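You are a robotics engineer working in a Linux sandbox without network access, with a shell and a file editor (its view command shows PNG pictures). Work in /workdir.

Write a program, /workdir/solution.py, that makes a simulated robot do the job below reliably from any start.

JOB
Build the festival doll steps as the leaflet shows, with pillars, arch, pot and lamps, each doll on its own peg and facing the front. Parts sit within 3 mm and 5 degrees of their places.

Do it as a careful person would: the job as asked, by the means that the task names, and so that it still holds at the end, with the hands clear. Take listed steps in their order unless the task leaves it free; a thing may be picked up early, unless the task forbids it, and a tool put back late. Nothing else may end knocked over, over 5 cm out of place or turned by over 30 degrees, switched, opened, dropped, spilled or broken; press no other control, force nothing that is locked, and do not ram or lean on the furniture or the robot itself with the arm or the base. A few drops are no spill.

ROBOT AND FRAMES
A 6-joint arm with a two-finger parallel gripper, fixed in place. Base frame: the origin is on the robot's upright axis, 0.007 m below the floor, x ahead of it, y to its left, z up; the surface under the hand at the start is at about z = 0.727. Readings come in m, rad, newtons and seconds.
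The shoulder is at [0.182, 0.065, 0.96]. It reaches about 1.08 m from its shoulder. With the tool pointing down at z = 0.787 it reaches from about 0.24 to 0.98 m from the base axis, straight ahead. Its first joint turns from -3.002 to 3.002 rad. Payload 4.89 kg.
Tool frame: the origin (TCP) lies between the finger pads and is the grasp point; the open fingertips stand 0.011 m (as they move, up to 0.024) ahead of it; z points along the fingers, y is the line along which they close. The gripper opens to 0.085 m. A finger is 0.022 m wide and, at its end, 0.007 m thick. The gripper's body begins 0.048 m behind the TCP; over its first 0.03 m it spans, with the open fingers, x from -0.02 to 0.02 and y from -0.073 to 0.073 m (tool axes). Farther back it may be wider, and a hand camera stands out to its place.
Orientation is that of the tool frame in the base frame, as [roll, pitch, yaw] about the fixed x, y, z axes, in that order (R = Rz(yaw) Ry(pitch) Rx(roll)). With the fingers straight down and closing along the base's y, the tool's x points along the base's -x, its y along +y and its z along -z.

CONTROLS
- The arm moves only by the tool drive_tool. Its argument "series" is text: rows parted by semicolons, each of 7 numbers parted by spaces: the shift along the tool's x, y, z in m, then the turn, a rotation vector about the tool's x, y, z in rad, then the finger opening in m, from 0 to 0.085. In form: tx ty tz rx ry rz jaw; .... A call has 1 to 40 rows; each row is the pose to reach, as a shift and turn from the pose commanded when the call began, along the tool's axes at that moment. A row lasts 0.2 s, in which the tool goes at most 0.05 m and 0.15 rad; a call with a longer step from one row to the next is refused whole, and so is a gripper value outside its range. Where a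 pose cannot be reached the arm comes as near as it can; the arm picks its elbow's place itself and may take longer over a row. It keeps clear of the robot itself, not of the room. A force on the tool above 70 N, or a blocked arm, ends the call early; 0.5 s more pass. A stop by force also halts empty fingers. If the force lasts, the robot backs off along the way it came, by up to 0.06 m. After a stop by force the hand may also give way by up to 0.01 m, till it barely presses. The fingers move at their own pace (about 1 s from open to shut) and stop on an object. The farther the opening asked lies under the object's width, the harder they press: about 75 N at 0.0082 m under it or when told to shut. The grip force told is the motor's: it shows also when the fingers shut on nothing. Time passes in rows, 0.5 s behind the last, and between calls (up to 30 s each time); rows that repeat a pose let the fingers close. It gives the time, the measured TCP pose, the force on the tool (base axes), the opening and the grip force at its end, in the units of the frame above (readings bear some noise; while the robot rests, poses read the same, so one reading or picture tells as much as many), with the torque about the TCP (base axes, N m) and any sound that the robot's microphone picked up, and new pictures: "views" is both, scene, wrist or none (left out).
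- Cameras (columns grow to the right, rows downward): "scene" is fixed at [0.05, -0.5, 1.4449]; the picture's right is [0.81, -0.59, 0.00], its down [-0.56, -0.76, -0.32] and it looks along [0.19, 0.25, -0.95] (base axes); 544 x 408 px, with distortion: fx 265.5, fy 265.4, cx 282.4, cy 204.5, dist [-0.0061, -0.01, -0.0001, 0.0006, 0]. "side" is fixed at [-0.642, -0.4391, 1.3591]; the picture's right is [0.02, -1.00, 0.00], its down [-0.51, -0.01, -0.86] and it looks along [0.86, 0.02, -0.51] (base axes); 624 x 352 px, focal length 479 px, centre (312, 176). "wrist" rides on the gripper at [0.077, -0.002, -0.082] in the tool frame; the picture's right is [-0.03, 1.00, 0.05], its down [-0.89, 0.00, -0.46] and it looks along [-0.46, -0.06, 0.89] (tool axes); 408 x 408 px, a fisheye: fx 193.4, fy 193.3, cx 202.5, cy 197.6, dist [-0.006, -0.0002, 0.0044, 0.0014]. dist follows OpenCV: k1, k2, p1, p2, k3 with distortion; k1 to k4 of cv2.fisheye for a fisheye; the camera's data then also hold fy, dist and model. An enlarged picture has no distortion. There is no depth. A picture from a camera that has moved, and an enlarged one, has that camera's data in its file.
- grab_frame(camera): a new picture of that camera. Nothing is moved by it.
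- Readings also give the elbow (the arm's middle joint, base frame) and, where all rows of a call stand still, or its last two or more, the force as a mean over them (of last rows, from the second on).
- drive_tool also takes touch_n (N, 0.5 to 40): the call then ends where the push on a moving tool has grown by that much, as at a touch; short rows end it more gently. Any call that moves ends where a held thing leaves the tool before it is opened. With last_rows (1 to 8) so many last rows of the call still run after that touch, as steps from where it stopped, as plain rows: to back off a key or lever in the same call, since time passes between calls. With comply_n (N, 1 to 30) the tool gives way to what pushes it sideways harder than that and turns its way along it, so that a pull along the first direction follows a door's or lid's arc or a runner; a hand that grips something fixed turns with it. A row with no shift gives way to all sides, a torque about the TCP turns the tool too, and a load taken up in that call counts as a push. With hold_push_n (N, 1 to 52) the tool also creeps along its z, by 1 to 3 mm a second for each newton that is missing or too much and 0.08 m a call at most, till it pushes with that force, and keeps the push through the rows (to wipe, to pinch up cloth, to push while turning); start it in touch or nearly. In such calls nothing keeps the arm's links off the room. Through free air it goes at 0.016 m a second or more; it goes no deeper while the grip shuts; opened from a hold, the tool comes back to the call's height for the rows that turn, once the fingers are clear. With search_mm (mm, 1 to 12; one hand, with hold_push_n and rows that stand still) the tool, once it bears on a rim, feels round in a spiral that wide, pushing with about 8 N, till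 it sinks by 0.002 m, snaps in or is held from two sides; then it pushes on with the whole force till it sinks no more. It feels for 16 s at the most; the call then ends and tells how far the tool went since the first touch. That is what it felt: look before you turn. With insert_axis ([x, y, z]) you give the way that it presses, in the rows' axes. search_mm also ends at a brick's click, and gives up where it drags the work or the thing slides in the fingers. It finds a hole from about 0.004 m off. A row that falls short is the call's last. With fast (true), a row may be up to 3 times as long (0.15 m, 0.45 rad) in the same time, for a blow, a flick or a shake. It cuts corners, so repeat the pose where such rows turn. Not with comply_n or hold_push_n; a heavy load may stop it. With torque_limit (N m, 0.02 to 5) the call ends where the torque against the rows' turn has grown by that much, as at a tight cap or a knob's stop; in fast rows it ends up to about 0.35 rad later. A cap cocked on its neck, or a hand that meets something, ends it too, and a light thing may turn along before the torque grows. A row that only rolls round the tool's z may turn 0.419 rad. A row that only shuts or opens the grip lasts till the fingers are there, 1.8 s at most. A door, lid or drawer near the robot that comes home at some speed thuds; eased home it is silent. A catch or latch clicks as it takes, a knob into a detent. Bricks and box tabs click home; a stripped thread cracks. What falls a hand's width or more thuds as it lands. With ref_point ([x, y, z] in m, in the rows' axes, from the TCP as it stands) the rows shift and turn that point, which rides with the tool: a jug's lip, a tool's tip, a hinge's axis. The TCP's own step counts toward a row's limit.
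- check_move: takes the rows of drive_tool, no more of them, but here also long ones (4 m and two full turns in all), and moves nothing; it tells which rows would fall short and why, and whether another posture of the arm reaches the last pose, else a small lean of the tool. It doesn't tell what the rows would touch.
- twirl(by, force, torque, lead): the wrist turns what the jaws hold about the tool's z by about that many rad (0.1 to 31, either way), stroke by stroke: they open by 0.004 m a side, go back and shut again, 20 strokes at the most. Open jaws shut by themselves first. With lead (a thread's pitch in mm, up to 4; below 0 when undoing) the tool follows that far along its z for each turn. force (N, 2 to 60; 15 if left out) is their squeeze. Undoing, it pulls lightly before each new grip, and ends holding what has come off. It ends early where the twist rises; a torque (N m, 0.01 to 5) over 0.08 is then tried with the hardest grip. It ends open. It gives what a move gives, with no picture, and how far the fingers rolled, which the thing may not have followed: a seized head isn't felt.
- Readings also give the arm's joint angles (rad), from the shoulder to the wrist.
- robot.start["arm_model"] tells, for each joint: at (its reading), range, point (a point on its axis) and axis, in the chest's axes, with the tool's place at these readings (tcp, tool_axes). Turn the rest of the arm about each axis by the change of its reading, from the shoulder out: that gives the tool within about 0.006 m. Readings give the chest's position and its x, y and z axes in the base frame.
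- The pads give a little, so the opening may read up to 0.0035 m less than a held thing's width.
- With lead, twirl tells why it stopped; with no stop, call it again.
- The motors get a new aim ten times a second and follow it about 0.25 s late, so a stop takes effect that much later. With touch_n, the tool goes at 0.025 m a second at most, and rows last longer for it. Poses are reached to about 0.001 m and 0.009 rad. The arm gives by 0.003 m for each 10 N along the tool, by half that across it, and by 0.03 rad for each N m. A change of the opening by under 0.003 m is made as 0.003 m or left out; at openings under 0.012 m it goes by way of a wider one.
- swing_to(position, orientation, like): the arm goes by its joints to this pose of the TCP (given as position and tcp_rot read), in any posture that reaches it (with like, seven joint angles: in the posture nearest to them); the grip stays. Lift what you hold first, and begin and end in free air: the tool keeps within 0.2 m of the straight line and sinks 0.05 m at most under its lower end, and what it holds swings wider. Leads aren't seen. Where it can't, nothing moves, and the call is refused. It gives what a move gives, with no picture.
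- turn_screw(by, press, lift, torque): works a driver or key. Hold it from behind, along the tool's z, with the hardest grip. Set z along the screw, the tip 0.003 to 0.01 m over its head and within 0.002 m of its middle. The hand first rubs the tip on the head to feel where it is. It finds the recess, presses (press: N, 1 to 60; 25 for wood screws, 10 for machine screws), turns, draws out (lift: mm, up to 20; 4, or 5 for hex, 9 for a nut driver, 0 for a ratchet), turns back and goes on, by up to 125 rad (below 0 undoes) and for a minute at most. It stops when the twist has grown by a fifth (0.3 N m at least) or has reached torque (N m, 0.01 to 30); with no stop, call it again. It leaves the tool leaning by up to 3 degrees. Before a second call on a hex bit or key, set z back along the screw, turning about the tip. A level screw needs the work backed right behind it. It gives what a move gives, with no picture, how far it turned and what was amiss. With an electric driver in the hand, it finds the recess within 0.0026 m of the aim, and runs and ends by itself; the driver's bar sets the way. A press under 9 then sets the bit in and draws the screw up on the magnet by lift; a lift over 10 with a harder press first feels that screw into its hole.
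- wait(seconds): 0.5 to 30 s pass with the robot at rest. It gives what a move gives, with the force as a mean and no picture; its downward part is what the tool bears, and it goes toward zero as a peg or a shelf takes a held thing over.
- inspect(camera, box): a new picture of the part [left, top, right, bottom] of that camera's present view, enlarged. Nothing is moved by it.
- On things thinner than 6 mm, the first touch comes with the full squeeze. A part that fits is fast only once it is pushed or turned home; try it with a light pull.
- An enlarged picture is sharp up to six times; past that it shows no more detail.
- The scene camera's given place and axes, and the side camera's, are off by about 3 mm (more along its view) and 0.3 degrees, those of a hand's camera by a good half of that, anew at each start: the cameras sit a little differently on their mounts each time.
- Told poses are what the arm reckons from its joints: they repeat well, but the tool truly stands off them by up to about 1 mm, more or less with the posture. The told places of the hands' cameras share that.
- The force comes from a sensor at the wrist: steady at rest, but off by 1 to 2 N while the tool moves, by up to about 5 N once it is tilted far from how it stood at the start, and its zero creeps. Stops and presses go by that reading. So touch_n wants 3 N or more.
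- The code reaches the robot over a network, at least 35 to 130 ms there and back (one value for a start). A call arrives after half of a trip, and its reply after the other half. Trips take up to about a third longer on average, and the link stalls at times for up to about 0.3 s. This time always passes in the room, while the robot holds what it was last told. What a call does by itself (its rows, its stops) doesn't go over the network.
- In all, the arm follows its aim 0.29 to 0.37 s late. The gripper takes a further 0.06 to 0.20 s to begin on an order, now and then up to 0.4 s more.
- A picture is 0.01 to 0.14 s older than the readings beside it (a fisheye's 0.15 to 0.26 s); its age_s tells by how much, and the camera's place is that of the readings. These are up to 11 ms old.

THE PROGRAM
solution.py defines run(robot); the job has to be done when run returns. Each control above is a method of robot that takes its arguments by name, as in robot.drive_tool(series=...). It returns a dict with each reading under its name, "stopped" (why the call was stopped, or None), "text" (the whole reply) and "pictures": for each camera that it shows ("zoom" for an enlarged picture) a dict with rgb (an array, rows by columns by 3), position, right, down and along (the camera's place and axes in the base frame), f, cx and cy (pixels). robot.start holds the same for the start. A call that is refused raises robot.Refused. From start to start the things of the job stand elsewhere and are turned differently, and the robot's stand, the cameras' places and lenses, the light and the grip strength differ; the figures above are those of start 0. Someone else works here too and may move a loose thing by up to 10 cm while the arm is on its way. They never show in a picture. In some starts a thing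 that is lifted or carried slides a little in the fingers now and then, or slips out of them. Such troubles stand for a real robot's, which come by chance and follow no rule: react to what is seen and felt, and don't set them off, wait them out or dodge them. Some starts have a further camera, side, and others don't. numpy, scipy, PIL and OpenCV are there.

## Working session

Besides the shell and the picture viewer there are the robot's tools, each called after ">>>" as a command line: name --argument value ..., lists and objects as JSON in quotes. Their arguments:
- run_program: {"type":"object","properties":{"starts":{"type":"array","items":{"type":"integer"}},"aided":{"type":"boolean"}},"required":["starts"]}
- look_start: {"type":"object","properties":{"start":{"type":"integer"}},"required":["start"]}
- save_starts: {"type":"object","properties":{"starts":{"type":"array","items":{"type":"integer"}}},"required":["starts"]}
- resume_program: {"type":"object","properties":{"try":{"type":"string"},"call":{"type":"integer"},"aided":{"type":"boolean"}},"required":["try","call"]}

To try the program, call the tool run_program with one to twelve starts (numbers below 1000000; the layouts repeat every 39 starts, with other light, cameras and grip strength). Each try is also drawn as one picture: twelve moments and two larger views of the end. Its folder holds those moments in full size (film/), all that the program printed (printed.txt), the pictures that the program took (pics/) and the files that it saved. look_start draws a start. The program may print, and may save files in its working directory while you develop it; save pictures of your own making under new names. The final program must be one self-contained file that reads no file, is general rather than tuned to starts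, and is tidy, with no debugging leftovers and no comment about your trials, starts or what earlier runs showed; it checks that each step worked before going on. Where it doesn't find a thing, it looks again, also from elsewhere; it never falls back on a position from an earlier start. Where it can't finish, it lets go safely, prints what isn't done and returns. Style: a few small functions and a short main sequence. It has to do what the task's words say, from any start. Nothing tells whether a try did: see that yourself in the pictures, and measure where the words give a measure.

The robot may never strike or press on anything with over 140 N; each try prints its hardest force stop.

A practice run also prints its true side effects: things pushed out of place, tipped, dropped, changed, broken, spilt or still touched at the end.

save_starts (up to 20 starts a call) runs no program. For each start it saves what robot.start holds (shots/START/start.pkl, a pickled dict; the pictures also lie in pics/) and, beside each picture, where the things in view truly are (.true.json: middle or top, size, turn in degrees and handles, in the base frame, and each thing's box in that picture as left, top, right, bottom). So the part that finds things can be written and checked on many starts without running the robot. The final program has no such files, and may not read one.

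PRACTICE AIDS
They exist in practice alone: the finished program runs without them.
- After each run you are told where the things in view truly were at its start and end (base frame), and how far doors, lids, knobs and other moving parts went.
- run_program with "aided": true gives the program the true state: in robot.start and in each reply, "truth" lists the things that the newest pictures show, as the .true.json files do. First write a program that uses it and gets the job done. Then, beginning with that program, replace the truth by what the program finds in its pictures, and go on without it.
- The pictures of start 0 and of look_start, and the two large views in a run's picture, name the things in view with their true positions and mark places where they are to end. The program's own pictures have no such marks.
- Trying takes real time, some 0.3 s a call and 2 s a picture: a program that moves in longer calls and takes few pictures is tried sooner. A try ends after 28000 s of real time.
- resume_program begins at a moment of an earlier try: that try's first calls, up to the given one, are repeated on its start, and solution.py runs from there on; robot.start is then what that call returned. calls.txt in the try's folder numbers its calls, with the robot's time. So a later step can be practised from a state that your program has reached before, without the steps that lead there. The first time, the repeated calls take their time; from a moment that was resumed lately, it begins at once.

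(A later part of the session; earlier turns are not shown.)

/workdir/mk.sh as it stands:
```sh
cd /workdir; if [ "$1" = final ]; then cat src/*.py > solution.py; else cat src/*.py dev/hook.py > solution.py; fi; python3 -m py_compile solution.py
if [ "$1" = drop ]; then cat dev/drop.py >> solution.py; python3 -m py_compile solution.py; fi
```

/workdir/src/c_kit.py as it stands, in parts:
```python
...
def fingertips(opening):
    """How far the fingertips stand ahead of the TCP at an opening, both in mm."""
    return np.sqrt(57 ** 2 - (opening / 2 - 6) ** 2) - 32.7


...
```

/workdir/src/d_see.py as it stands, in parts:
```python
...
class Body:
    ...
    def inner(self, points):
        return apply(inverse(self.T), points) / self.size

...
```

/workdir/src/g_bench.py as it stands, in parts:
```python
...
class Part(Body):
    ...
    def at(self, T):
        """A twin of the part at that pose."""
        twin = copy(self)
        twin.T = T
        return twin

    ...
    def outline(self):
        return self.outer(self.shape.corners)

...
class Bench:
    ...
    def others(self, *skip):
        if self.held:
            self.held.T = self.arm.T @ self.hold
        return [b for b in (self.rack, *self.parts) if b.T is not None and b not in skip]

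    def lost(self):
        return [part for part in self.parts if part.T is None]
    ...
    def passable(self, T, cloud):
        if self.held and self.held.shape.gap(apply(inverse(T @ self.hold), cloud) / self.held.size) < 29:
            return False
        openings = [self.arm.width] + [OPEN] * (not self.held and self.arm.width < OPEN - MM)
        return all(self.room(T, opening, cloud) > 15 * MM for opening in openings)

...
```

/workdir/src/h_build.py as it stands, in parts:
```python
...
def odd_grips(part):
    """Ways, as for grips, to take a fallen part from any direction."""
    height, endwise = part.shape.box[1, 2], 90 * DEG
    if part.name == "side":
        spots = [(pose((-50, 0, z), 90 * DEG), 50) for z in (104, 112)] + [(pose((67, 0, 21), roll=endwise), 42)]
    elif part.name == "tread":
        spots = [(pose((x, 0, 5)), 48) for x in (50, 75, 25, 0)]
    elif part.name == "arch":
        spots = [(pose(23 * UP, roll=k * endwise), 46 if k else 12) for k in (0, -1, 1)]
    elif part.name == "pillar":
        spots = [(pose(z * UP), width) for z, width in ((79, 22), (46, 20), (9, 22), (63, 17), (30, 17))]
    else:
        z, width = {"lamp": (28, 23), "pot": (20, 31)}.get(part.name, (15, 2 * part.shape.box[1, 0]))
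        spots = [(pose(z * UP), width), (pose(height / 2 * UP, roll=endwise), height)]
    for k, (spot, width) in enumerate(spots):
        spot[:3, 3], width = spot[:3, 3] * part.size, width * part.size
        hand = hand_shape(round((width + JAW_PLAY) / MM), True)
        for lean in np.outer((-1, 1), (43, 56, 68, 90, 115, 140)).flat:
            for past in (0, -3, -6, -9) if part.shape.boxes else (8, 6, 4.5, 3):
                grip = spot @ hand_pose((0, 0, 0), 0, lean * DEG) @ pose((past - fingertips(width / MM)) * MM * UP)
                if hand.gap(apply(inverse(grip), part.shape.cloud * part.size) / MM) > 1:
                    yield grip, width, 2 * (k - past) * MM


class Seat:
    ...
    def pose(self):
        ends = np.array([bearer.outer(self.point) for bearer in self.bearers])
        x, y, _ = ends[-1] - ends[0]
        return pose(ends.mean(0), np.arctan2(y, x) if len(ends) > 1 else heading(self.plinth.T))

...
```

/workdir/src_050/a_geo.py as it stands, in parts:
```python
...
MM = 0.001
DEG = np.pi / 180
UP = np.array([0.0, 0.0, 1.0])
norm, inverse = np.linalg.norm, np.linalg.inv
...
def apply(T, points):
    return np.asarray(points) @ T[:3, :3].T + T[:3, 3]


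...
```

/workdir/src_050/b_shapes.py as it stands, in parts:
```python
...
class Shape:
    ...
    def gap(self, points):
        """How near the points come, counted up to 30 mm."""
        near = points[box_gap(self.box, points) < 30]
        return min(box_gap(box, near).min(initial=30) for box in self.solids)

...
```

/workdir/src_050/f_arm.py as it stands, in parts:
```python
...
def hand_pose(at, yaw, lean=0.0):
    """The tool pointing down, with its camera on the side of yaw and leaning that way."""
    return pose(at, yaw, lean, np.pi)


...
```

```bash
cd /workdir && cat src/a_geo.py src/b_shapes.py src/c_kit.py; cat dev/t65.py; cat dev/ed.py
```

```text
"""Builds the festival doll steps.

Every part has a model of its edges, which is fitted to pictures of the hand's camera: to find the part, to
see how it sits in the fingers, to see its seat, and to check it afterwards. Models are in mm, the rest in m.
"""
import re
from contextlib import suppress
from copy import copy
from functools import cache, cached_property
from itertools import islice, product

import cv2
import numpy as np
from scipy import fft, ndimage
from scipy.optimize import linear_sum_assignment
from scipy.spatial.distance import cdist
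from scipy.spatial.transform import Rotation

MM = 0.001
DEG = np.pi / 180
UP = np.array([0.0, 0.0, 1.0])
norm, inverse = np.linalg.norm, np.linalg.inv


class Trouble(Exception):
    """A step did not work."""


# ---------------------------------------------------------------- poses

def pose(at=(0, 0, 0), yaw=0.0, pitch=0.0, roll=0.0):
    T = np.eye(4)
    T[:3, :3], T[:3, 3] = Rotation.from_euler("xyz", [roll, pitch, yaw]).as_matrix(), at
    return T


def apply(T, points):
    return np.asarray(points) @ T[:3, :3].T + T[:3, 3]


def moved(T, shift=(0, 0, 0), turn=(0, 0, 0)):
    """T shifted, and turned about its own origin, both in the outer axes."""
    out = T.copy()
    out[:3, :3] = Rotation.from_rotvec(turn).as_matrix() @ T[:3, :3]
    out[:3, 3] += shift
    return out


def turn_between(A, B):
    return Rotation.from_matrix(B[:3, :3] @ A[:3, :3].T).as_rotvec()


def heading(T):
    return np.arctan2(T[1, 0], T[0, 0])


def tilt(T):
    return np.arccos(np.clip(T[2, 2], -1, 1))


def wrap(angle):
    return (angle + np.pi) % (2 * np.pi) - np.pi


def toward(yaw):
    return np.stack([np.cos(yaw), np.sin(yaw), np.zeros_like(yaw, float)], -1)


def unit(v):
    return v / (norm(v, axis=-1, keepdims=True) + 1e-12)


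# ---------------------------------------------------------------- shapes

SIGHTS = Rotation.create_group("I").apply(unit(np.array([[0.1, 0.2, 1]])))


def ray_box(box, points, eye):
    """The stretch of each line from a point (0) to the eye (1) that lies in the box."""
    ends = (box[:, None] - points) / (eye - points + 1e-9)
    return np.maximum(ends.min(0).max(1), 0), np.minimum(ends.max(0).min(1), 1)


def box_gap(box, points):
    return norm(np.maximum(np.maximum(box[0] - points, points - box[1]), 0), axis=-1)


def block(x0, x1, y0, y1, z0, z1):
    return np.sort(np.array([[x0, y0, z0], [x1, y1, z1]], float), axis=0)


def box_skin(box, step=6.0):
    axes = [np.linspace(a, b, int((b - a) / step) + 2) for a, b in box.T]
    grid = np.stack(np.meshgrid(*axes), -1).reshape(-1, 3)
    return grid[np.isclose(grid[:, None], box).any((1, 2))]


class Lathe:
    """An upright turned piece; its profile is rows of (z, radius, colour of the band below)."""

    def __init__(self, rows, at=(0, 0, 0)):
        self.at = np.array(at, float)
        self.z, self.r = np.array([row[:2] for row in rows], float).T
        self.colours = np.array([row[2] for row in rows[1:]])
        self.slope = unit(np.stack([np.diff(self.z), np.diff(self.r)], 1))
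        self.box = block(-self.r.max(), self.r.max(), -self.r.max(), self.r.max(), self.z[0], self.z[-1]) + self.at

    def levels(self, step):
        """Band number, z and radius at even steps along the profile."""
        run = np.r_[0, np.cumsum(np.hypot(np.diff(self.z), np.diff(self.r)))]
        at = np.arange(step / 2, run[-1], step)
        return np.searchsorted(run, at) - 1, np.interp(at, run, self.z), np.interp(at, run, self.r)

    def circles(self, z, r, step):
        """Points round these circles: circle number, point, outward direction."""
        counts = np.maximum(2 * np.pi * r / step, 4).astype(int) // 2 * 2
        which = np.repeat(np.arange(len(r)), counts)
        out = toward(np.concatenate([(np.arange(n) + 0.5) * 2 * np.pi / n for n in counts]))
        return which, self.at + out * r[which, None] + UP * z[which, None], out

    def skin(self, step):
        band, z, r = self.levels(step)
        which, points, out = self.circles(z, r, step)
        band = band[which]
        return points, out * self.slope[band, :1] - UP * self.slope[band, 1:], self.colours[band]

    def edges(self, eye):
        """Rims, colour borders and the two flanks as seen from the eye: points and tangents."""
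        below, above = np.vstack([[0, 1], self.slope]), np.vstack([self.slope, [0, -1]])
        marked = ((below * above).sum(1) < 0.6) | np.r_[False, self.colours[1:] != self.colours[:-1], False]
        which, rims, out = self.circles(self.z, self.r, 1.5)
        faces = [((out * s[which, :1] - UP * s[which, 1:]) * (eye - rims)).sum(1) > 0 for s in (below, above)]
        keep = ((faces[0] != faces[1]) | (marked[which] & faces[0])) & (self.r[which] > 0.5)
        points, tangents = [rims[keep]], [np.cross(UP, out[keep])]
        band, z, r = self.levels(1.3)
        to_eye, (dz, dr) = eye - self.at, self.slope[band].T
        cos = (r + dr * (to_eye[2] - z) / (dz + 1e-9)) / (norm(to_eye[:2]) + 1e-9)
        ok = abs(cos) < 0.93
        for sign in (-1, 1):
            out = toward(np.arctan2(to_eye[1], to_eye[0]) + sign * np.arccos(cos[ok]))
            points.append(self.at + out * r[ok, None] + UP * z[ok, None])
            tangents.append(out * dr[ok, None] + UP * dz[ok, None])
        return np.vstack(points), np.vstack(tangents)

    def hides(self, points, eye):
        t0, t1 = ray_box(self.box, points, eye)
        hit = t0 < t1
        t = np.linspace(t0[hit], t1[hit], 24)[..., None]
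        p = points[hit] * (1 - t) + eye * t - self.at
        inside = np.hypot(p[..., 0], p[..., 1]) < np.interp(p[..., 2], self.z, self.r) - 0.2
        hit[hit] = (inside & (p[..., 2] < self.z[-1] - 0.1)).any(0)
        return hit


class Shape:
    """A rigid thing: the lines that show on it, and the boxes and turned pieces that fill it."""

    def __init__(self, lines=(), boxes=(), lathes=(), colour=None):
        self.boxes, self.lathes, self.colour = list(boxes), list(lathes), colour
        self.solids = self.boxes + [lathe.box for lathe in self.lathes]
        self.box = np.array([np.min(self.solids, (0, 1)), np.max(self.solids, (0, 1))])
        points, tangents = [np.empty((0, 3))], [np.empty((0, 3))]
        for line in lines:
            for a, b in zip(np.array(line[:-1], float), np.array(line[1:], float)):
                n = max(1, int(norm(b - a) / 2.5))
                points.append(a + np.outer((np.arange(n) + 0.5) / n, b - a))
                tangents.append(np.tile(unit(b - a), (n, 1)))
        self.drawn = np.vstack(points), np.vstack(tangents)

    @cached_property
    def cloud(self):
        return np.vstack([box_skin(b) for b in self.boxes] + [lathe.skin(3.5)[0] for lathe in self.lathes])

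    @cached_property
    def corners(self):
        return np.vstack([box_skin(b, np.inf) for b in self.solids])

    @cached_property
    def skin(self):
        """Points on the surface, with their normals and colours."""
        if not self.boxes:
            return self.lathes[0].skin(3.0)
        points = np.vstack([box_skin(box, 9) for box in self.boxes])[::5]
        normals = unit((points - self.box.mean(0)) / np.ptp(self.box, axis=0) ** 2)
        return points, normals, np.full(len(points), self.colour)

    @cached_property
    def aspects(self):
        """For each of SIGHTS, the two ends of some short bits of the edges that show from there."""
        bits = []
        for sight in SIGHTS:
            points, tangents = self.edges(self.box.mean(0) + 400 * sight)
            k = np.linspace(0, len(points) - 1, 40).astype(int)
            bits.append(np.vstack([points[k], points[k] + tangents[k]]))
        return np.array(bits)

    def gap(self, points):
        """How near the points come, counted up to 30 mm."""
        near = points[box_gap(self.box, points) < 30]
        return min(box_gap(box, near).min(initial=30) for box in self.solids)

    def hides(self, points, eye):
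        hidden = np.zeros(len(points), bool)
        if np.less(*ray_box(self.box, points, eye)).any():
            for box in self.boxes:
                hidden |= np.less(*ray_box(box + [[0.05], [-0.05]], points, eye))
            for lathe in self.lathes:
                hidden |= lathe.hides(points, eye)
        return hidden

    def edges(self, eye):
        points, tangents = map(np.vstack, zip(self.drawn, *(lathe.edges(eye) for lathe in self.lathes)))
        seen = ~self.hides(points, eye)
        return points[seen], tangents[seen]


def ring(x, y, z, r, n=20):
    return (x, y, z) + r / np.cos(np.pi / n) * toward(np.linspace(0, 2 * np.pi, n + 1))


def frame(x, y, z, half_x, half_y):
    return [(x + i * half_x, y + j * half_y, z) for i, j in ((1, 1), (1, -1), (-1, -1), (-1, 1), (1, 1))]


def faces(outline, half):
    """An outline in x and z, drawn on both faces of a plate."""
    return [[(x, y, z) for x, z in outline] for y in (-half, half)]


def plate(outline, half):
    return faces(outline + outline[:1], half) + [[(x, -half, z), (x, half, z)] for x, z in outline]


def bar(half_x, half_y, height):
    return plate([(-half_x, 0), (half_x, 0), (half_x, height), (-half_x, height)], half_y)


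def peg(x, y, z, height, r):
    profile = (0, r), (height - 2, r), (height, r - 1.2), (height + 0.01, 0)
    return Lathe([(*row, "wood") for row in profile], (x, y, z))


def turned_part(colour, *profile):
    return Shape(lathes=[Lathe([(*row, colour) for row in profile])], colour=colour)


# ---------------------------------------------------------------- the kit and the hand (x is a part's front)

PLINTH_TOP, SLOT_DEPTH, SLOT_X, SPAN, LAMP_X, LAMP_Y = 18, 12, -17.5, 95, 82, 60
STEPS = ((50, 42), (0, 82), (-50, 122))
TREAD_TOP, DOLL_PITCH, PILLAR_TOP = 10, 55, 88


class Doll(Shape):
    def __init__(self, dress, band, radius, neck, hat=None, height=None):
        self.head = neck + 8.5
        rows = [(0, radius, ""), (1.5, radius, dress), (4.5, radius, band), (11, radius, dress),
                (0.625 * neck, 10, dress), (neck - 5, 11, dress), (neck, 4.8, dress)]
        for angle in np.arange(-45, 31 if hat else 91, 15):
            r = 9.4 if angle < -30 else 9.7
            rows.append((self.head + r * np.sin(angle * DEG), r * np.cos(angle * DEG), "head"))
        if hat:
            rows += [(self.head + 8, 9, "head"), (height, 2, hat), (height + 0.01, 0, hat)]
        super().__init__(lathes=[Lathe(rows)], colour=dress)


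def make_kit():
    stairs = [(-75, 0), (75, 0)] + [(x + dx, z) for x, z in STEPS for dx in (25, -25)]
    crest = [(80 * np.cos(a), 12 + 34 * np.sin(a)) for a in np.linspace(0, np.pi, 15)]
    trim = faces([(-108, 2.5), (108, 2.5), (108, 7.5), (-108, 7.5), (-108, 2.5)], 24)
    return {
        "plinth": Shape(bar(107.5, 120, PLINTH_TOP) + [frame(SLOT_X, y, PLINTH_TOP, 75.5, 5.5) for y in (-SPAN, SPAN)],
                        [block(-107.5, 107.5, -120, 120, 0, PLINTH_TOP)],
                        [peg(LAMP_X, y, PLINTH_TOP, 8, 3.3) for y in (-LAMP_Y, LAMP_Y)], "wood"),
        "side": Shape(plate(stairs, 5), [block(-75, x + 25, -5, 5, 0, z) for x, z in STEPS],
                      [peg(x, 0, z, height, 3) for (x, z), height in zip(STEPS, (9, 9, 28))], "ivory"),
        "tread": Shape(bar(110, 24, TREAD_TOP) + trim + [ring(x, 0, TREAD_TOP, 3.8) for x in (-SPAN, SPAN)],
                       [block(-110, 110, -24, 24, 0, TREAD_TOP)],
                       [peg(k * DOLL_PITCH, 0, TREAD_TOP, 8, 3.3) for k in (-1, 0, 1)], "scarlet"),
        "arch": Shape(bar(108, 9, 12) + faces(crest, 6) + [ring(x, 0, 12, 3.8) for x in (-SPAN, SPAN)],
                      [block(-108, 108, -9, 9, 0, 12)] + [block(-x, x, -6, 6, 0, z) for x, z in crest[1:7]],
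                      colour="green"),
        "pillar": turned_part("gold", (0, 11), (12.3, 11), (20, 8), (40.8, 8), (45.7, 10), (50.6, 8), (76, 8),
                              (82, 11), (PILLAR_TOP, 11), (PILLAR_TOP + 0.01, 3), (95, 3), (97, 1.8), (97.01, 0)),
        "lamp": turned_part("brass", (0, 12), (9, 12), (13, 6), (24, 6), (29, 12), (32, 12), (32.01, 2.5),
                            (37.4, 3.9), (46, 0)),
        "pot": Shape(lathes=[Lathe([
            (0, 10.7, ""), (11.2, 16, "mirror"), (21.1, 16, "mirror"), (29.4, 7.8, "silver"), (34.5, 11.6, "mirror"),
            (34.6, 7.6, "silver"), (43, 16.5, "leaf"), (43.1, 9.8, "leaf"), (46.3, 9.4, "bud"), (54, 6.9, "bud"),
            (61, 0, "bud")])], colour="leaf"),
        "red": Doll("red", "gold", 13, 39, "gold", 67.5),
        "green": Doll("green", "gold", 14, 37, "gold", 62.5),
        "blue": Doll("blue", "white", 13, 37, "white", 59.5),
        "yellow": Doll("yellow", "red", 13, 37, "red", 59.5),
        "pink": Doll("pink", "gold", 14, 39),
        "orange": Doll("orange", "green", 14, 37),
        "white": Doll("white", "red", 15, 31),
        "purple": Doll("purple", "gold", 15, 31),
    }


KIT = make_kit()
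COUNTS = {"side": 2, "tread": 3, "pillar": 2, "lamp": 2}
RACK = Shape(boxes=[block(-85, 85, a, b, 0, 12) for a, b in ((-44, -33), (-19, 19), (33, 44))])
LEAFLET_ROOM = Shape(boxes=[block(-250, 450, -1, 0, 0, 320)])


def fingertips(opening):
    """How far the fingertips stand ahead of the TCP at an opening, both in mm."""
    return np.sqrt(57 ** 2 - (opening / 2 - 6) ** 2) - 32.7


@cache
def hand_shape(opening, whole=False):
    """The hand as its camera sees it, or the whole room that it takes up."""
    half, tip = opening / 2, fingertips(opening)
    boxes = [block(-20, 20, -42, 42, -48, -100), block(-38, 38, -38, 38, -100, -210),
             block(-55, -30, -20, 20, -84, -124), block(56, 104, -22, 22, -76, -125),
             block(30, 90, -20, 20, -100, -150)] if whole else []
    for s in (-1, 1):
        boxes += [block(-11, 11, s * half, s * (half + 7), tip, tip - 38),
                  block(-8, 8, s * half, s * (half + 14), tip - 6, tip - 38),
                  block(-14, 14, s * half, s * (half + 15), tip - 36, tip - 44),
                  block(-14, 14, s * half, s * (half + 34), tip - 43, tip - 58),
                  block(-19, 19, s * min(half, 12), s * (half + 42), tip - 58, -55),
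                  block(-20, 20, 0, s * 71, -52, -90)]
    return Shape(boxes=boxes)


from dev.t64 import *
import solution as S
rng=np.random.default_rng(0)
for run in sorted(glob.glob('runs/050_start*'))+sorted(glob.glob('runs/049_start2[23]*')):
    run=run[5:]; R=recs(run); n=max(n for n,r in R.items() if not [x for x in r['parts'] if x[0]=='arch'][0][2] and r['held'] is None and r['by'].startswith('pick')); del R
    b=load(run,n); b.arm.in_reach=lambda *G:[norm((wrist(G[-1])[2][0]-FIRST_AXIS)[:2])>0.27]
    p=[p for p in b.parts if p.name=='arch'][0]; T0=p.T; near=b.cloud(p,*(q for q in b.parts if q.seat))
    H=[(i,h) for i,h in enumerate(halfway_places(b,p,[])) if p.shape.gap(apply(inverse(h),near)/p.size)>8]; ok=[]
    for i,h in H:
        p.T=h
        if plan(b,p,T0,any_side=True): ok.append((i,h))
    res=[]
    for t in range(4):
        p.T=T0@pose(yaw=rng.normal()*.3+np.pi*(t%2))@pose((0,0.01,9*p.size),roll=-94*DEG); was=p.T; g=[]
        for i,h in ok:
            p.T=was
            if plan(b,p,h,any_side=True): g.append(i)
        res.append(g)
    print(run,[i for i,_ in H],[i for i,_ in ok],res)
def sub(f,a,b):
    f='/workdir/src/'+f+'.py' if '/' not in f else f
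    s=open(f).read(); assert s.count(a)==1,(f,a,s.count(a)); open(f,'w').write(s.replace(a,b,1))
def span(f,a,b,new):
    f='/workdir/src/'+f+'.py' if '/' not in f else f
    s=open(f).read(); i=s.index(a); j=s.index(b,i) if b else len(s); open(f,'w').write(s[:i]+new+s[j:])
```

```bash
cd /workdir && cat > dev/e83.py <<'EOF'
from dev.ed import *
sub('h_build','''            for past in (0, -3, -6, -9) if part.shape.boxes else (8, 6, 4.5, 3):
                grip = spot @ hand_pose((0, 0, 0), 0, lean * DEG) @ pose((past - fingertips(width / MM)) * MM * UP)
''','''            aim = spot @ hand_pose((-np.sign(lean) * 10 * MM * (part.name == "arch"), 0, 0), 0, lean * DEG)
            for past in (0, -3, -6, -9) if part.shape.boxes else (8, 6, 4.5, 3):
                grip = aim @ pose((past - fingertips(width / MM)) * MM * UP)
''')
EOF
python3 -m dev.e83 && sh mk.sh && cat dev/res.py dev/drop.py dev/hook.py && ./py dev/res.py 050_start241 107 arch
```

```text
# usage: res.py RUN view  -> solution.py that restores the state of that view and builds on
import os
from dev.show import *
r=recs(sys.argv[1])[int(sys.argv[2])]; stop=sys.argv[3]
st={k:r[k] for k in('lens','mat','rack','size','parts')}
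os.system('sh mk.sh')
open('solution.py','a').write(f'''
_st=_pk.loads({pickle.dumps(st)!r})
def _ts(s):
    s.arm.lens[:]=_st['lens']; s.set_mat(_st['mat']); s.rack.T=_st['rack']
    for p,(n,T,seat) in zip(s.parts,_st['parts']): p.T,p.size,p.was=T,_st['size'],seat
Bench.take_stock=_ts
_ri=_Rob.__init__
def _nri(s,r): _ri(s,r); s.start=r.drive_tool(series='0 0 0 0 0 0 0.085',views='wrist')
_Rob.__init__=_nri
_put=put
def put(b,name,bearers,point):
    seat=Seat(b.plinth,bearers,point)
    for p in b.parts:
        if p.name==name and p.was and not p.seat and norm((p.T-seat.pose())[:3,3])<0.006: p.seat=seat; return p
    p=_put(b,name,bearers,point)
    if name=={stop!r} and all(q.seat for q in b.parts if q.name==name): raise Trouble('end of this test')
    return p
''')
print('call',r['call'])
# ---- development: injected drops
import random as _rn
_PD=dict(side=0,tread=0,arch=0,pillar=0,lamp=.3,white=.7,purple=.7,pot=.7); _tr=Bench.travel
def _ntr(s,goal):
    p=s.held
    if p and _sys._getframe(1).f_code.co_name=='insert' and not hasattr(p,'inj'):
        p.inj=1
        if _rn.random()<_PD.get(p.name,.4):
            a=s.arm; rows=a.rows(s.route(goal)); k=len(rows) if p.name=='arch' else _rn.randint(3,min(len(rows)-1,12)); rows+=[rows[-1]]*3; j=a.jaw
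            A=a.series(a.T,rows[:k+3]).split(';'); a.jaw=min(a.width+.012,OPEN); B=a.series(a.T,rows[:k+3]).split(';')
            a.read(a.robot.drive_tool(series=';'.join(A[:k]+B[k:]))); a.jaw=j
            L('INJECT',p.name,'%d/%d'%(k,len(rows)-3)); raise Trouble('slip')
    _tr(s,goal)
Bench.travel=_ntr
_br=bring
def bring(b,p,seat,*a):
    try: return _br(b,p,seat,*a)
    except Trouble as t:
        if p.name in('side','tread','pillar'): raise
        print("GIVEN UP (test hook skips it)",t); let_go(b); p.seat=seat
        if p.T is None: p.T=pose((2,2,0))
def check(b): pass
print=(lambda p:lambda *a,**k:None if a[0]=='Trying again:' else p(*a,**k))(print)

_gr=grips
def grips(p):
    for G,w,c in _gr(p): yield G,w,c-(.06 if p is _S['b'].parts[4] and w<.01 else 0)


# ======== development logging
import pickle as _pk, time as _tm, sys as _sys, traceback as _tb
_log=open('log.txt','w',buffering=1); _S=dict(clock=0,calls=0,views=0,b=None); _t0=_tm.time(); _rec=open('rec.pkl','wb')
def L(*a): print('%d/%.0f'%(_S['calls'],_S['clock']),*a,file=_log)
def _f(v,k=1): return '['+' '.join('%.*f'%(k,x) for x in np.ravel(v))+']'
def _d(A,B):
    D=inverse(A)@B; return _f(D[:3,3]/MM)+_f(turn_between(np.eye(4),D)/DEG)
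_vi=View.__init__
def _nvi(s,p,lens=None,hand=None):
    _vi(s,p,lens,hand); s.n=_S['views']=_S['views']+1
    if hand is not None:
        b=_S['b']; q={k:v for k,v in p.items() if k!='rgb'}; q['png']=cv2.imencode('.png',p['rgb'])[1]
        _pk.dump(dict(n=s.n,p=q,lens=lens.copy(),T=hand.T,w=b.arm.width,call=_S['calls'],truth=_S.get('truth'),by=_sys._getframe(2).f_code.co_name+'<'+_sys._getframe(3).f_code.co_name,mat=b.mat,rack=b.rack.T,size=b.plinth.size,
            hold=b.hold,held=b.parts.index(b.held) if b.held else None,parts=[(x.name,x.T,bool(x.seat)) for x in b.parts]),_rec); _rec.flush()
View.__init__=_nvi
_fit=fit
def fit(body,views,spread,*a,**k):
    T=body.T; q=_fit(body,views,spread,*a,**k); by=_sys._getframe(1).f_code.co_name
    if by=='measure_hold': _S['q'].append((q,body.T))
    elif by not in('match','missing','take_stock','find_facing') or (by=='missing' and q<0.45): L('  fit',by,getattr(body,'name','?'),[v.n for v in views][-3:],'q%.2f'%q,_d(T,body.T))
    return q
_ff=find_facing
def find_facing(doll,views,others):
    T=doll.T; q=_ff(doll,views,others); L('  facing',doll.name,'d%.1f'%(heading(inverse(T)@doll.T)/DEG),'yaw %.1f'%(wrap(heading(doll.T)+np.pi/2)/DEG)); return q
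_feel=Arm.feel
def _nfeel(s,*a,**k):
    T=s.T; F=s.force; goal=a[-1]; r=_feel(s,*a,**k); _S['first']=s.T; by=_sys._getframe(1).f_code.co_name
    if r and by!='press': L('  feel',by,'%.1f'%((goal-T)[2,3]/MM),'went',_f((s.T-T)[:3,3]/MM),'F',_f(s.force-F))
    return r
Arm.feel=_nfeel
_press=Arm.press
def _npress(s,d):
    T=s.T; F=s.force; _press(s,d); seat=_sys._getframe(1).f_locals.get('seat'); b=_S['b']
    if seat: L('  insert from',_d(seat.pose(),T@b.hold),'first %.1f'%((inverse(seat.pose())@_S['first']@b.hold)[2,3]/MM),'to',_f((inverse(seat.pose())@s.T@b.hold)[:3,3]/MM),'F',_f(s.force-F))
    else: L('  press %.1f'%(d/MM),'went',_f((s.T-T)[:3,3]/MM))
Arm.press=_npress
_holds=Seat.holds
def _nholds(s,p,*a):
    r=_holds(s,p,*a)
    if norm((s.pose()-p.T)[:3,3])<0.03: L('SEATED' if r else 'NOT SEATED',p.name,_f((inverse(s.pose())@p.T)[:3,3]/MM),'tilt %.1f'%(tilt(p.T)/DEG),'turn %.1f'%(heading(inverse(s.pose())@p.T)/DEG))
    return r
Seat.holds=_nholds
_pick=pick
def pick(b,p,G,w):
    L('PICK',p.name,_sys._getframe(1).f_code.co_name,'yaw %.0f lean %.0f'%(heading(G)/DEG,-np.arcsin(G[2,0])/DEG),_f(G[:3,3]/MM,0),'room %.1f'%(b.room(p.T@G,w+JAW_PLAY,b.cloud(p))/MM))
    _pick(b,p,G,w); L('  width %.1f'%(b.arm.width/p.size))
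_mh=measure_hold
def measure_hold(b,*a):
    H=b.hold; _S['q']=[]; v=_mh(b,*a); Q=[q for q,T in _S['q'][::2]]
    L('  hold',b.held.name,[v.n],'q0 %.2f qz %.2f qf %.2f'%(Q[0],max(Q[1:7]),max(Q[7:])),'final q%.2f'%[q for q,T in _S['q'] if T is b.held.T][-1],_f((b.hold-H)[:3,3]/MM),_f(turn_between(H,b.hold)/DEG)); return v
_id=Bench.identify
def _nid(s,G,V,sp):
    lost=s.lost(); _id(s,G,V,sp)
    if _sys._getframe(1).f_code.co_name=='search': L('SEARCH',[v.n for v in V][:1],*[p.name+('?' if p.T is None else '%s tilt %.0f m%.2f'%(_f(p.outer(p.shape.box.mean(0)),3),tilt(p.T)/DEG,s.match(p,V,sp))) for p in lost])
Bench.identify=_nid
_bi=Bench.__init__
def _nbi(s,r): _S['b']=s; _bi(s,r)
Bench.__init__=_nbi
def _ti(s,m): Exception.__init__(s,m); L('TROUBLE',m,'<'.join(f.name for f in _tb.extract_stack()[-2:-7:-1]))
Trouble.__init__=_ti
class _Rob:
    def __init__(s,r): s._r=r; s.start=r.start; s.Refused=r.Refused
    def __getattr__(s,n):
        def call(**k):
            o=getattr(s._r,n)(**k); _S['calls']+=1; _S['clock']=o.get('clock',_S['clock']); _S['truth']=o.get('truth')
            odd={a:b for a,b in o.items() if b and isinstance(b,str) and a!='text' and 'hardest' not in a and 'so far' not in a and n!='inspect'}
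            if odd and not(k.get('touch_n') and 'as much as was asked' in odd.get('stopped','') and len(odd)<3): L('  !',n,str(odd)[:230])
            return o
        return call
_run=run
def run(robot):
    _run(_Rob(robot)); print('real %.0f s, cpu %.0f s, %d views'%(_tm.time()-_t0,_tm.process_time(),_S['views']))
call 455
```

>>> resume_program --try "050_start241" --call 455

```text
start 241: the program ran to its end; ended at 1087 s after 224 calls; force stops 0; side effects: none; picture: runs/057_start241/film.png
truly, at the start (base frame, m): doll steps plinth middle [0.42, -0.211, 0.747], turned -124.0 degrees; white stepped side middle [0.544, -0.136, 0.804], turned 52.0 degrees; white stepped side middle [0.573, -0.099, 0.804], turned 52.0 degrees; red tread middle [0.152, -0.34, 0.75], turned 46.0 degrees; red tread middle [0.214, -0.377, 0.75], turned 46.0 degrees; red tread middle [0.267, -0.437, 0.75], turned 34.0 degrees; gold pillar middle [0.439, -0.037, 0.779], turned 6.0 degrees; gold pillar middle [0.437, 0.005, 0.779], turned 24.0 degrees; green arch middle [0.327, -0.482, 0.756], turned 52.0 degrees; white doll middle [0.5, 0.136, 0.757], turned 54.0 degrees; orange doll middle [0.47, 0.092, 0.76], turned 77.0 degrees; purple doll middle [0.456, 0.052, 0.757], turned 176.0 degrees; blue doll middle [0.633, 0.049, 0.762], turned 32.0 degrees; pink doll middle [0.673, -0.032, 0.761], turned 135.0 degrees; yellow doll middle [0.511, 0.019, 0.762], turned 36.0 degrees; red doll middle [0.647, -0.074, 0.766], turned 172.0 degrees
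truly, at the end (base frame, m): doll steps plinth middle [0.42, -0.211, 0.747], turned -124.0 degrees; white stepped side middle [0.384, -0.293, 0.81], turned -124.0 degrees; white stepped side middle [0.484, -0.148, 0.81], turned -124.0 degrees; red tread middle [0.395, -0.194, 0.787], turned -124.0 degrees; red tread middle [0.472, -0.247, 0.861], turned 55.0 degrees; red tread middle [0.434, -0.22, 0.824], turned 56.0 degrees; gold pillar middle [0.422, -0.319, 0.907], turned -26.0 degrees; gold pillar middle [0.522, -0.174, 0.907], turned 28.0 degrees; green arch middle [0.472, -0.248, 0.965], turned 56.0 degrees; white doll middle [0.5, 0.136, 0.757], turned 54.0 degrees; orange doll middle [0.47, 0.092, 0.76], turned 77.0 degrees; purple doll middle [0.456, 0.052, 0.757], turned 176.0 degrees; blue doll middle [0.633, 0.049, 0.762], turned 32.0 degrees; pink doll middle [0.673, -0.032, 0.761], turned 135.0 degrees; yellow doll middle [0.511, 0.019, 0.762], turned 36.0 degrees; red doll middle [0.501, -0.205, 0.894], turned -125.0 degrees
Trying again: the arch is not where it was
Not finished: end of this test. Not in place: lamp, lamp, blue, yellow, pink, orange, white, purple
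real 384 s, cpu 56 s, 45 views
```

```bash
cd /workdir && cut -c1-170 runs/057_start241/log.txt | grep -v "fit examine" | head -50
```

```text
24/765   ! check_move {'would fall short': "row 9, 10 (row 9: the arm would meet the robot's body; short by 0.009 m and 0.0 rad; no clear posture reaches the last pose fr
28/765   ! check_move {'would fall short': "row 13, 14 (row 13: the arm would meet the robot's body; short by 0.01 m and 0.0 rad; no clear posture reaches the last pose f
30/765   ! check_move {'would fall short': "row 26, 27 (row 26: the arm would meet the robot's body; short by 0.01 m and 0.0 rad; no clear posture reaches the last pose f
32/765   ! check_move {'would fall short': "row 13, 14 (row 13: the arm would meet the robot's body; short by 0.009 m and 0.0 rad; no clear posture reaches the last pose 
34/765   ! check_move {'would fall short': "row 26, 27 (row 26: the arm would meet the robot's body; short by 0.009 m and 0.0 rad; no clear posture reaches the last pose 
36/765 PICK arch turn_aside yaw 56 lean -0 [-16 17 21] room 0.8
39/788   fit pick arch [8] q0.74 [-0.3 0.0 0.0][-0.0 -0.0 0.2]
44/801   width 45.7
47/809   hold arch [9] q0 0.25 qz 0.44 qf 0.75 final q0.75 [13.4 -0.6 6.8] [2.7 13.3 1.1]
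51/816   ! drive_tool {'out of reach, approached as far as the arm can': "row 4 (row 4: the arm would meet the robot's body; short by 0.004 m and 0.0 rad)"}
56/824 TROUBLE the arch is not where it was examine<bring<put<put<build
75/849 SEARCH [11] arch[0.304 -0.288 0.791] tilt 116 m1.75
84/878   fit follow_plinth plinth [16, 17, 18] q0.78 [-0.0 -0.3 0.0][0.0 0.0 0.0]
84/878 SEATED side [-0.0 -0.1 0.2] tilt 0.3 turn 0.1
84/878 SEATED side [-0.3 0.0 0.5] tilt 0.4 turn 0.1
84/878 SEATED tread [0.3 -0.0 -0.2] tilt 0.1 turn -0.1
84/878 SEATED tread [-0.6 0.1 -0.1] tilt 0.2 turn 0.1
84/878 SEATED tread [-0.2 0.9 -0.5] tilt 0.1 turn -0.2
84/878 SEATED pot [-0.3 0.5 -0.1] tilt 0.2 turn 0.2
84/878 SEATED red [-0.5 0.5 0.1] tilt 0.1 turn -0.2
84/878 SEATED pillar [0.3 -0.3 0.1] tilt 0.0 turn -0.2
84/878 SEATED pillar [-0.5 -0.6 -0.3] tilt 0.0 turn 0.0
84/878 SEATED green [0.2 0.1 0.6] tilt 0.1 turn 0.1
120/913   ! check_move {'would fall short': "row 9, 10 (row 9: the arm would meet the robot's body; short by 0.009 m and 0.0 rad; no clear posture reaches the last pose f
122/913   ! check_move {'would fall short': "row 9, 10 (row 9: the arm would meet the robot's body; short by 0.009 m and 0.0 rad; no clear posture reaches the last pose f
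124/913   ! check_move {'would fall short': "row 9, 10 (row 9: the arm would meet the robot's body; short by 0.009 m and 0.0 rad; no clear posture reaches the last pose f
126/913   ! check_move {'would fall short': "row 9, 10 (row 9: the arm would meet the robot's body; short by 0.009 m and 0.0 rad; no clear posture reaches the last pose f
130/913 PICK arch turn_aside yaw 56 lean -0 [-8 12 21] room 3.6
133/929   fit pick arch [29] q0.79 [-0.8 0.7 -0.0][-0.0 0.0 -0.2]
138/943   width 45.7
142/952   hold arch [30] q0 0.91 qz 0.90 qf 0.91 final q0.91 [-0.3 -0.0 0.9] [0.2 0.3 0.2]
145/959   feel set_down -22.0 went [-0.1 -0.1 -12.1] F [0.1 0.1 0.4]
169/987 PICK arch turn_aside yaw 0 lean -68 [-13 0 30] room 8.6
172/994   fit pick arch [37] q0.90 [-0.2 -0.1 0.0][-0.0 -0.0 0.1]
176/1008   width 12.1
180/1018   hold arch [38] q0 0.88 qz 0.88 qf 0.90 final q0.88 [-0.2 0.1 -0.6] [0.3 0.1 -0.1]
184/1027   feel set_down -22.0 went [0.0 -0.1 -12.4] F [-0.1 -0.9 1.9]
194/1039 PICK arch bring yaw -180 lean -0 [0 -0 39] room 14.4
197/1043   fit pick arch [41] q0.80 [-0.2 0.4 0.0][0.0 -0.0 0.0]
201/1054   width 12.1
204/1058   hold arch [42] q0 0.86 qz 0.87 qf 0.87 final q0.86 [0.7 -0.3 -0.0] [0.3 0.0 -0.1]
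204/1058   fit insert pillar [42] q0.00 [0.0 0.0 0.0][0.0 0.0 0.0]
204/1058   fit insert pillar [42] q0.00 [-0.0 0.0 0.0][0.0 0.0 0.0]
208/1068   insert from [0.2 0.3 11.4][-0.0 0.0 0.2] first -0.8 to [0.5 0.7 -0.8] F [0.4 -0.1 0.7]
209/1068   hold arch [43] q0 0.83 qz 0.84 qf 0.84 final q0.83 [-0.7 0.4 0.0] [0.1 0.0 0.0]
217/1078 SEATED arch [0.9 1.1 -0.8] tilt 0.3 turn 0.1
217/1078 TROUBLE end of this test put<build<run<run<<module>
```

```bash
cd /workdir && cat > dev/e84.py <<'EOF'
from dev.ed import *
sub('g_bench','''        if self.held and self.held.shape.gap(apply(inverse(T @ self.hold), cloud) / self.held.size) < 29:
            return False
''','''        if self.held:
            load = self.held.at(T @ self.hold)
            if load.shape.gap(load.inner(cloud)) < 29 or load.outline()[:, 2].min() < self.mat[2, 3] + 0.025:
                return False
''')
EOF
python3 -m dev.e84 && grep -n "def inner" -A3 src/d_see.py && ./py dev/res.py 050_start241 107 arch
```

```text
12:    def inner(self, points):
13-        return apply(inverse(self.T), points) / self.size
14-
15-    def hides(self, points, eye):
call 455
```

>>> resume_program --try "050_start241" --call 455

```text
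start 241: the program ran to its end; ended at 945 s after 135 calls; force stops 0; side effects: none; picture: runs/058_start241/film.png
truly, at the start (base frame, m): doll steps plinth middle [0.42, -0.211, 0.747], turned -124.0 degrees; white stepped side middle [0.544, -0.136, 0.804], turned 52.0 degrees; white stepped side middle [0.573, -0.099, 0.804], turned 52.0 degrees; red tread middle [0.152, -0.34, 0.75], turned 46.0 degrees; red tread middle [0.214, -0.377, 0.75], turned 46.0 degrees; red tread middle [0.267, -0.437, 0.75], turned 34.0 degrees; gold pillar middle [0.439, -0.037, 0.779], turned 6.0 degrees; gold pillar middle [0.437, 0.005, 0.779], turned 24.0 degrees; green arch middle [0.327, -0.482, 0.756], turned 52.0 degrees; white doll middle [0.5, 0.136, 0.757], turned 54.0 degrees; orange doll middle [0.47, 0.092, 0.76], turned 77.0 degrees; purple doll middle [0.456, 0.052, 0.757], turned 176.0 degrees; blue doll middle [0.633, 0.049, 0.762], turned 32.0 degrees; pink doll middle [0.673, -0.032, 0.761], turned 135.0 degrees; yellow doll middle [0.511, 0.019, 0.762], turned 36.0 degrees; red doll middle [0.647, -0.074, 0.766], turned 172.0 degrees
truly, at the end (base frame, m): doll steps plinth middle [0.42, -0.211, 0.747], turned -124.0 degrees; white stepped side middle [0.384, -0.293, 0.81], turned -124.0 degrees; white stepped side middle [0.484, -0.148, 0.81], turned -124.0 degrees; red tread middle [0.396, -0.194, 0.787], turned -124.0 degrees; red tread middle [0.473, -0.247, 0.861], turned 55.0 degrees; red tread middle [0.434, -0.22, 0.824], turned 56.0 degrees; gold pillar middle [0.422, -0.319, 0.907], turned -22.0 degrees; gold pillar middle [0.522, -0.174, 0.907], turned 28.0 degrees; green arch middle [0.473, -0.247, 0.965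], turned 55.0 degrees; white doll middle [0.5, 0.136, 0.757], turned 54.0 degrees; orange doll middle [0.47, 0.092, 0.76], turned 77.0 degrees; purple doll middle [0.456, 0.052, 0.757], turned 176.0 degrees; blue doll middle [0.633, 0.049, 0.762], turned 32.0 degrees; pink doll middle [0.673, -0.032, 0.761], turned 135.0 degrees; yellow doll middle [0.511, 0.019, 0.762], turned 36.0 degrees; red doll middle [0.501, -0.205, 0.894], turned -125.0 degrees
Not finished: end of this test. Not in place: lamp, lamp, blue, yellow, pink, orange, white, purple
real 250 s, cpu 27 s, 26 views
```

```bash
cd /workdir && cut -c1-150 runs/058_start241/log.txt | grep -v "fit \|check_move" | head -30; cp -r src src_058; ls runs/040_start223 | head; cat runs/040_start223/printed.txt | cut -c1-200; sed -n 215,240p runs/040_start223/calls.txt | cut -c1-100
```

```text
36/765 PICK arch turn_aside yaw 56 lean -0 [-16 17 21] room 0.9
43/800   width 45.7
46/808   hold arch [9] q0 0.86 qz 0.87 qf 0.90 final q0.86 [-0.4 0.0 1.0] [0.1 -0.1 0.4]
48/814   feel set_down -22.0 went [0.1 -0.4 -11.1] F [0.3 0.2 0.7]
73/841 PICK arch turn_aside yaw 0 lean -68 [-13 0 30] room 7.0
80/861   width 12.1
83/866   hold arch [17] q0 0.69 qz 0.70 qf 0.78 final q0.78 [7.1 0.0 15.0] [-0.1 7.6 0.2]
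87/873   feel set_down -22.0 went [0.2 -0.3 -2.3] F [0.3 -1.5 -2.6]
97/884 PICK arch bring yaw -180 lean -0 [0 -0 39] room 17.6
104/899   width 12.1
107/903   hold arch [21] q0 0.64 qz 0.64 qf 0.78 final q0.78 [8.7 0.0 2.3] [-0.5 4.5 -0.4]
112/914   insert from [0.0 0.3 11.8][0.1 -0.0 0.3] first 0.1 to [0.4 -0.2 0.1] F [0.3 -0.1 -1.2]
113/914   hold arch [22] q0 0.60 qz 0.70 qf 0.85 final q0.85 [1.9 0.1 -4.0] [0.1 2.8 0.3]
115/917   hold arch [23] q0 0.84 qz 0.84 qf 0.84 final q0.84 [-0.0 -0.4 0.0] [-0.1 -0.1 0.0]
119/927   insert from [-0.3 0.1 11.7][-0.2 -0.0 -0.1] first -0.8 to [-0.1 0.7 -0.8] F [0.6 0.0 1.2]
120/927   hold arch [24] q0 0.84 qz 0.86 qf 0.86 final q0.84 [0.1 0.3 -0.0] [0.2 -0.2 0.0]
128/937 SEATED arch [-0.2 0.9 -0.5] tilt 0.3 turn -0.1
128/937 TROUBLE end of this test put<build<run<run<<module>
calls.txt
film
film.png
pics
printed.txt
solution.py
Trying again: the arm fell short of its goal
Trying again: the arm fell short of its goal
Trying again: the part slipped out of the fingers
Trying again: there is no room to take the tread
Trying again: there is no room to take the tread
Not finished: there is no room to take the tread. Not in place: tread, tread, arch, pillar, pillar, lamp, lamp, pot, red, green, blue, yellow, pink, orange, white, purple
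215 306.1 s check_move
216 306.1 s check_move
217 306.2 s check_move
218 308.6 s drive_tool
219 308.6 s inspect
220 310.5 s drive_tool
221 316.2 s drive_tool
222 317.4 s drive_tool
223 318.6 s drive_tool
224 320.4 s drive_tool
225 322.6 s drive_tool
226 322.7 s check_move
227 322.8 s check_move
228 326.5 s drive_tool
229 326.5 s inspect
230 329.9 s drive_tool
231 331.1 s drive_tool
232 332.3 s drive_tool
233 336.1 s drive_tool
234 336.2 s inspect
235 339.0 s drive_tool
236 340.6 s drive_tool
237 340.7 s check_move
238 343.1 s drive_tool
239 343.2 s inspect
240 343.2 s check_move
```

```bash
cd /workdir && grep -n "PICK\|fit pick" runs/049_start223/log.txt | head -12 | cut -c1-120; sed -n 298,314p runs/040_start223/calls.txt | cut -c1-100; tail -2 runs/040_start223/calls.txt
```

```text
13:64/108 PICK side bring yaw 90 lean -0 [-47 0 107] room 28.3
14:67/115   fit pick side [23] q0.74 [0.7 0.2 0.0][-0.0 -0.0 0.1]
25:95/157 PICK side bring yaw 90 lean -0 [-47 0 107] room 30.0
26:98/162   fit pick side [30] q0.82 [0.1 -0.2 0.0][-0.0 0.0 -0.1]
56:149/231 PICK tread bring yaw -180 lean -40 [-11 -0 25] room 7.3
58:154/243   fit pick tread [39] q0.90 [-0.1 0.0 0.0][-0.0 -0.0 0.1]
70:186/293 PICK tread bring yaw -180 lean 20 [-4 -0 19] room 1.6
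71:189/297   fit pick tread [46] q0.90 [0.5 0.4 0.0][-0.0 -0.0 -0.1]
83:222/345 PICK tread bring yaw -180 lean -0 [0 -0 17] room 3.8
84:225/350   fit pick tread [53] q0.89 [0.2 -0.0 0.0][0.0 0.0 -0.1]
96:254/397 PICK pot bring yaw -20 lean -0 [0 0 37] room 6.6
97:257/402   fit pick pot [60] q0.88 [-0.0 -0.0 -0.0][0.0 -0.0 -0.0]
298 433.3 s inspect
299 433.3 s check_move
300 436.4 s drive_tool
301 436.4 s inspect
302 436.5 s check_move
303 439.1 s drive_tool
304 439.2 s inspect
305 439.2 s check_move
306 441.4 s drive_tool
307 441.5 s inspect
308 442.8 s drive_tool
309 444.0 s drive_tool
310 445.2 s drive_tool
311 446.4 s drive_tool
312 446.5 s check_move
313 449.5 s drive_tool
314 449.6 s inspect
374 513.9 s check_move
375 516.5 s drive_tool
```

```bash
cd /workdir && ./py dev/res.py 049_start223 46 tread
```

```text
call 189
```

>>> resume_program --try "040_start223" --call 307

```text
start 223: the program ran to its end; ended at 866 s after 328 calls; force stops 0; side effects: none; picture: runs/059_start223/film.png
truly, at the start (base frame, m): doll steps plinth middle [0.317, -0.295, 0.735], turned -136.0 degrees; white stepped side middle [0.453, -0.213, 0.794], turned 47.0 degrees; white stepped side middle [0.486, -0.179, 0.794], turned 47.0 degrees; red tread middle [0.036, -0.377, 0.739], turned 50.0 degrees; red tread middle [0.081, -0.434, 0.739], turned -126.0 degrees; red tread middle [0.138, -0.469, 0.739], turned -131.0 degrees; gold pillar middle [0.347, -0.115, 0.769], turned 43.0 degrees; gold pillar middle [0.358, -0.061, 0.769], turned 103.0 degrees; green arch middle [0.208, -0.534, 0.744], turned 71.0 degrees; white doll middle [0.49, -0.127, 0.746], turned 172.0 degrees; orange doll middle [0.5, -0.078, 0.749], turned 20.0 degrees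; purple doll middle [0.558, -0.023, 0.746], turned -26.0 degrees; blue doll middle [0.387, -0.011, 0.751], turned 115.0 degrees; pink doll middle [0.404, 0.047, 0.75], turned -55.0 degrees; yellow doll middle [0.409, -0.052, 0.751], turned -149.0 degrees; red doll middle [0.444, 0.062, 0.755], turned 26.0 degrees
truly, at the end (base frame, m): doll steps plinth middle [0.317, -0.295, 0.735], turned -136.0 degrees; white stepped side middle [0.393, -0.244, 0.799], turned -136.0 degrees; white stepped side middle [0.265, -0.37, 0.799], turned -136.0 degrees; red tread middle [0.297, -0.273, 0.777], turned 45.0 degrees; red tread middle [0.362, -0.34, 0.852], turned 44.0 degrees; red tread middle [0.329, -0.307, 0.814], turned -136.0 degrees; gold pillar middle [0.347, -0.115, 0.769], turned 43.0 degrees; gold pillar middle [0.358, -0.061, 0.769], turned 103.0 degrees; green arch middle [0.208, -0.534, 0.744], turned 71.0 degrees; white doll middle [0.49, -0.127, 0.746], turned 172.0 degrees; orange doll middle [0.5, -0.078, 0.749], turned 20.0 degrees; purple doll middle [0.559, -0.023, 0.746], turned -26.0 degrees; blue doll middle [0.387, -0.011, 0.751], turned 115.0 degrees; pink doll middle [0.404, 0.047, 0.75], turned -55.0 degrees; yellow doll middle [0.409, -0.052, 0.751], turned -149.0 degrees; red doll middle [0.444, 0.062, 0.755], turned 26.0 degrees
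Trying again: the tread is not where it was
Trying again: there is no free way
Not finished: end of this test. Not in place: arch, pillar, pillar, lamp, lamp, pot, red, green, blue, yellow, pink, orange, white, purple
real 747 s, cpu 55 s, 62 views
```

```bash
cd /workdir && cut -c1-150 runs/059_start223/log.txt | grep -v "fit \|check_move\|SEATED side" | head -50
```

```text
8/449 PICK tread bring yaw -180 lean -0 [0 -0 17] room 3.6
14/459 TROUBLE the tread is not where it was examine<pick<pick<bring<put
34/485 SEARCH [6] tread[0.132 -0.354 0.736] tilt 175 m1.70
43/517 SEATED tread [-0.7 -0.8 0.8] tilt 0.4 turn -0.0
63/535 PICK tread bring yaw -180 lean -0 [0 -0 17] room 4.6
72/555   width 47.9
75/558   hold tread [21] q0 0.84 qz 0.83 qf 0.89 final q0.84 [-0.2 0.8 0.0] [0.1 0.0 -0.2]
79/569   insert from [0.3 -0.5 11.5][-0.0 -0.1 -0.1] first 0.6 to [0.1 -0.1 0.3] F [-1.3 0.1 3.9]
80/569   hold tread [22] q0 0.81 qz 0.85 qf 0.85 final q0.81 [-0.0 0.0 0.0] [0.1 -0.0 0.1]
88/579 SEATED tread [-0.3 -0.7 0.1] tilt 0.5 turn -0.1
118/601 PICK tread turn_aside yaw 180 lean 40 [14 0 -12] room 9.1
127/625   width 48.2
133/625 TROUBLE there is no free way travel<set_down<turn_aside<bring<put
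137/630   hold tread [32] q0 0.84 qz 0.92 qf 0.92 final q0.84 [-0.3 -0.7 -0.3] [0.2 -0.5 0.2]
140/637   feel set_down -22.0 went [0.1 -0.3 -12.9] F [-1.2 1.0 1.6]
154/660 SEATED tread [-1.0 -0.1 0.3] tilt 0.4 turn -0.2
154/660 SEATED tread [-0.3 -0.7 0.1] tilt 0.5 turn -0.1
225/692 PICK tread turn_aside yaw 180 lean -40 [33 0 -12] room 0.8
236/723   width 49.1
239/728   hold tread [47] q0 0.56 qz 0.57 qf 0.96 final q0.95 [-4.9 0.5 1.8] [6.0 -0.4 -5.1]
243/738   feel set_down -22.0 went [0.2 -0.1 -17.4] F [0.0 -0.4 0.9]
267/766 PICK tread turn_aside yaw 0 lean -56 [22 0 22] room 30.0
278/790   width 48.2
281/794   hold tread [55] q0 0.83 qz 0.87 qf 0.91 final q0.83 [-0.0 -0.4 -0.1] [0.3 -0.5 0.1]
284/800   feel set_down -22.0 went [-0.1 0.0 -3.5] F [0.2 0.6 -0.1]
294/810 PICK tread bring yaw -180 lean -10 [2 -0 19] room 3.5
304/829   width 47.9
307/833   hold tread [59] q0 0.81 qz 0.85 qf 0.85 final q0.81 [0.1 0.5 0.0] [0.1 0.1 0.1]
312/848   insert from [-0.2 -0.6 30.0][0.0 -0.4 -0.2] first 0.6 to [0.4 -0.3 0.0] F [-0.3 0.5 3.9]
313/848   hold tread [60] q0 0.84 qz 0.85 qf 0.85 final q0.84 [0.2 0.1 0.0] [0.1 0.0 -0.0]
321/859 SEATED tread [-0.1 -0.6 -0.5] tilt 0.1 turn -0.1
321/859 TROUBLE end of this test put<build<run<run<<module>
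```

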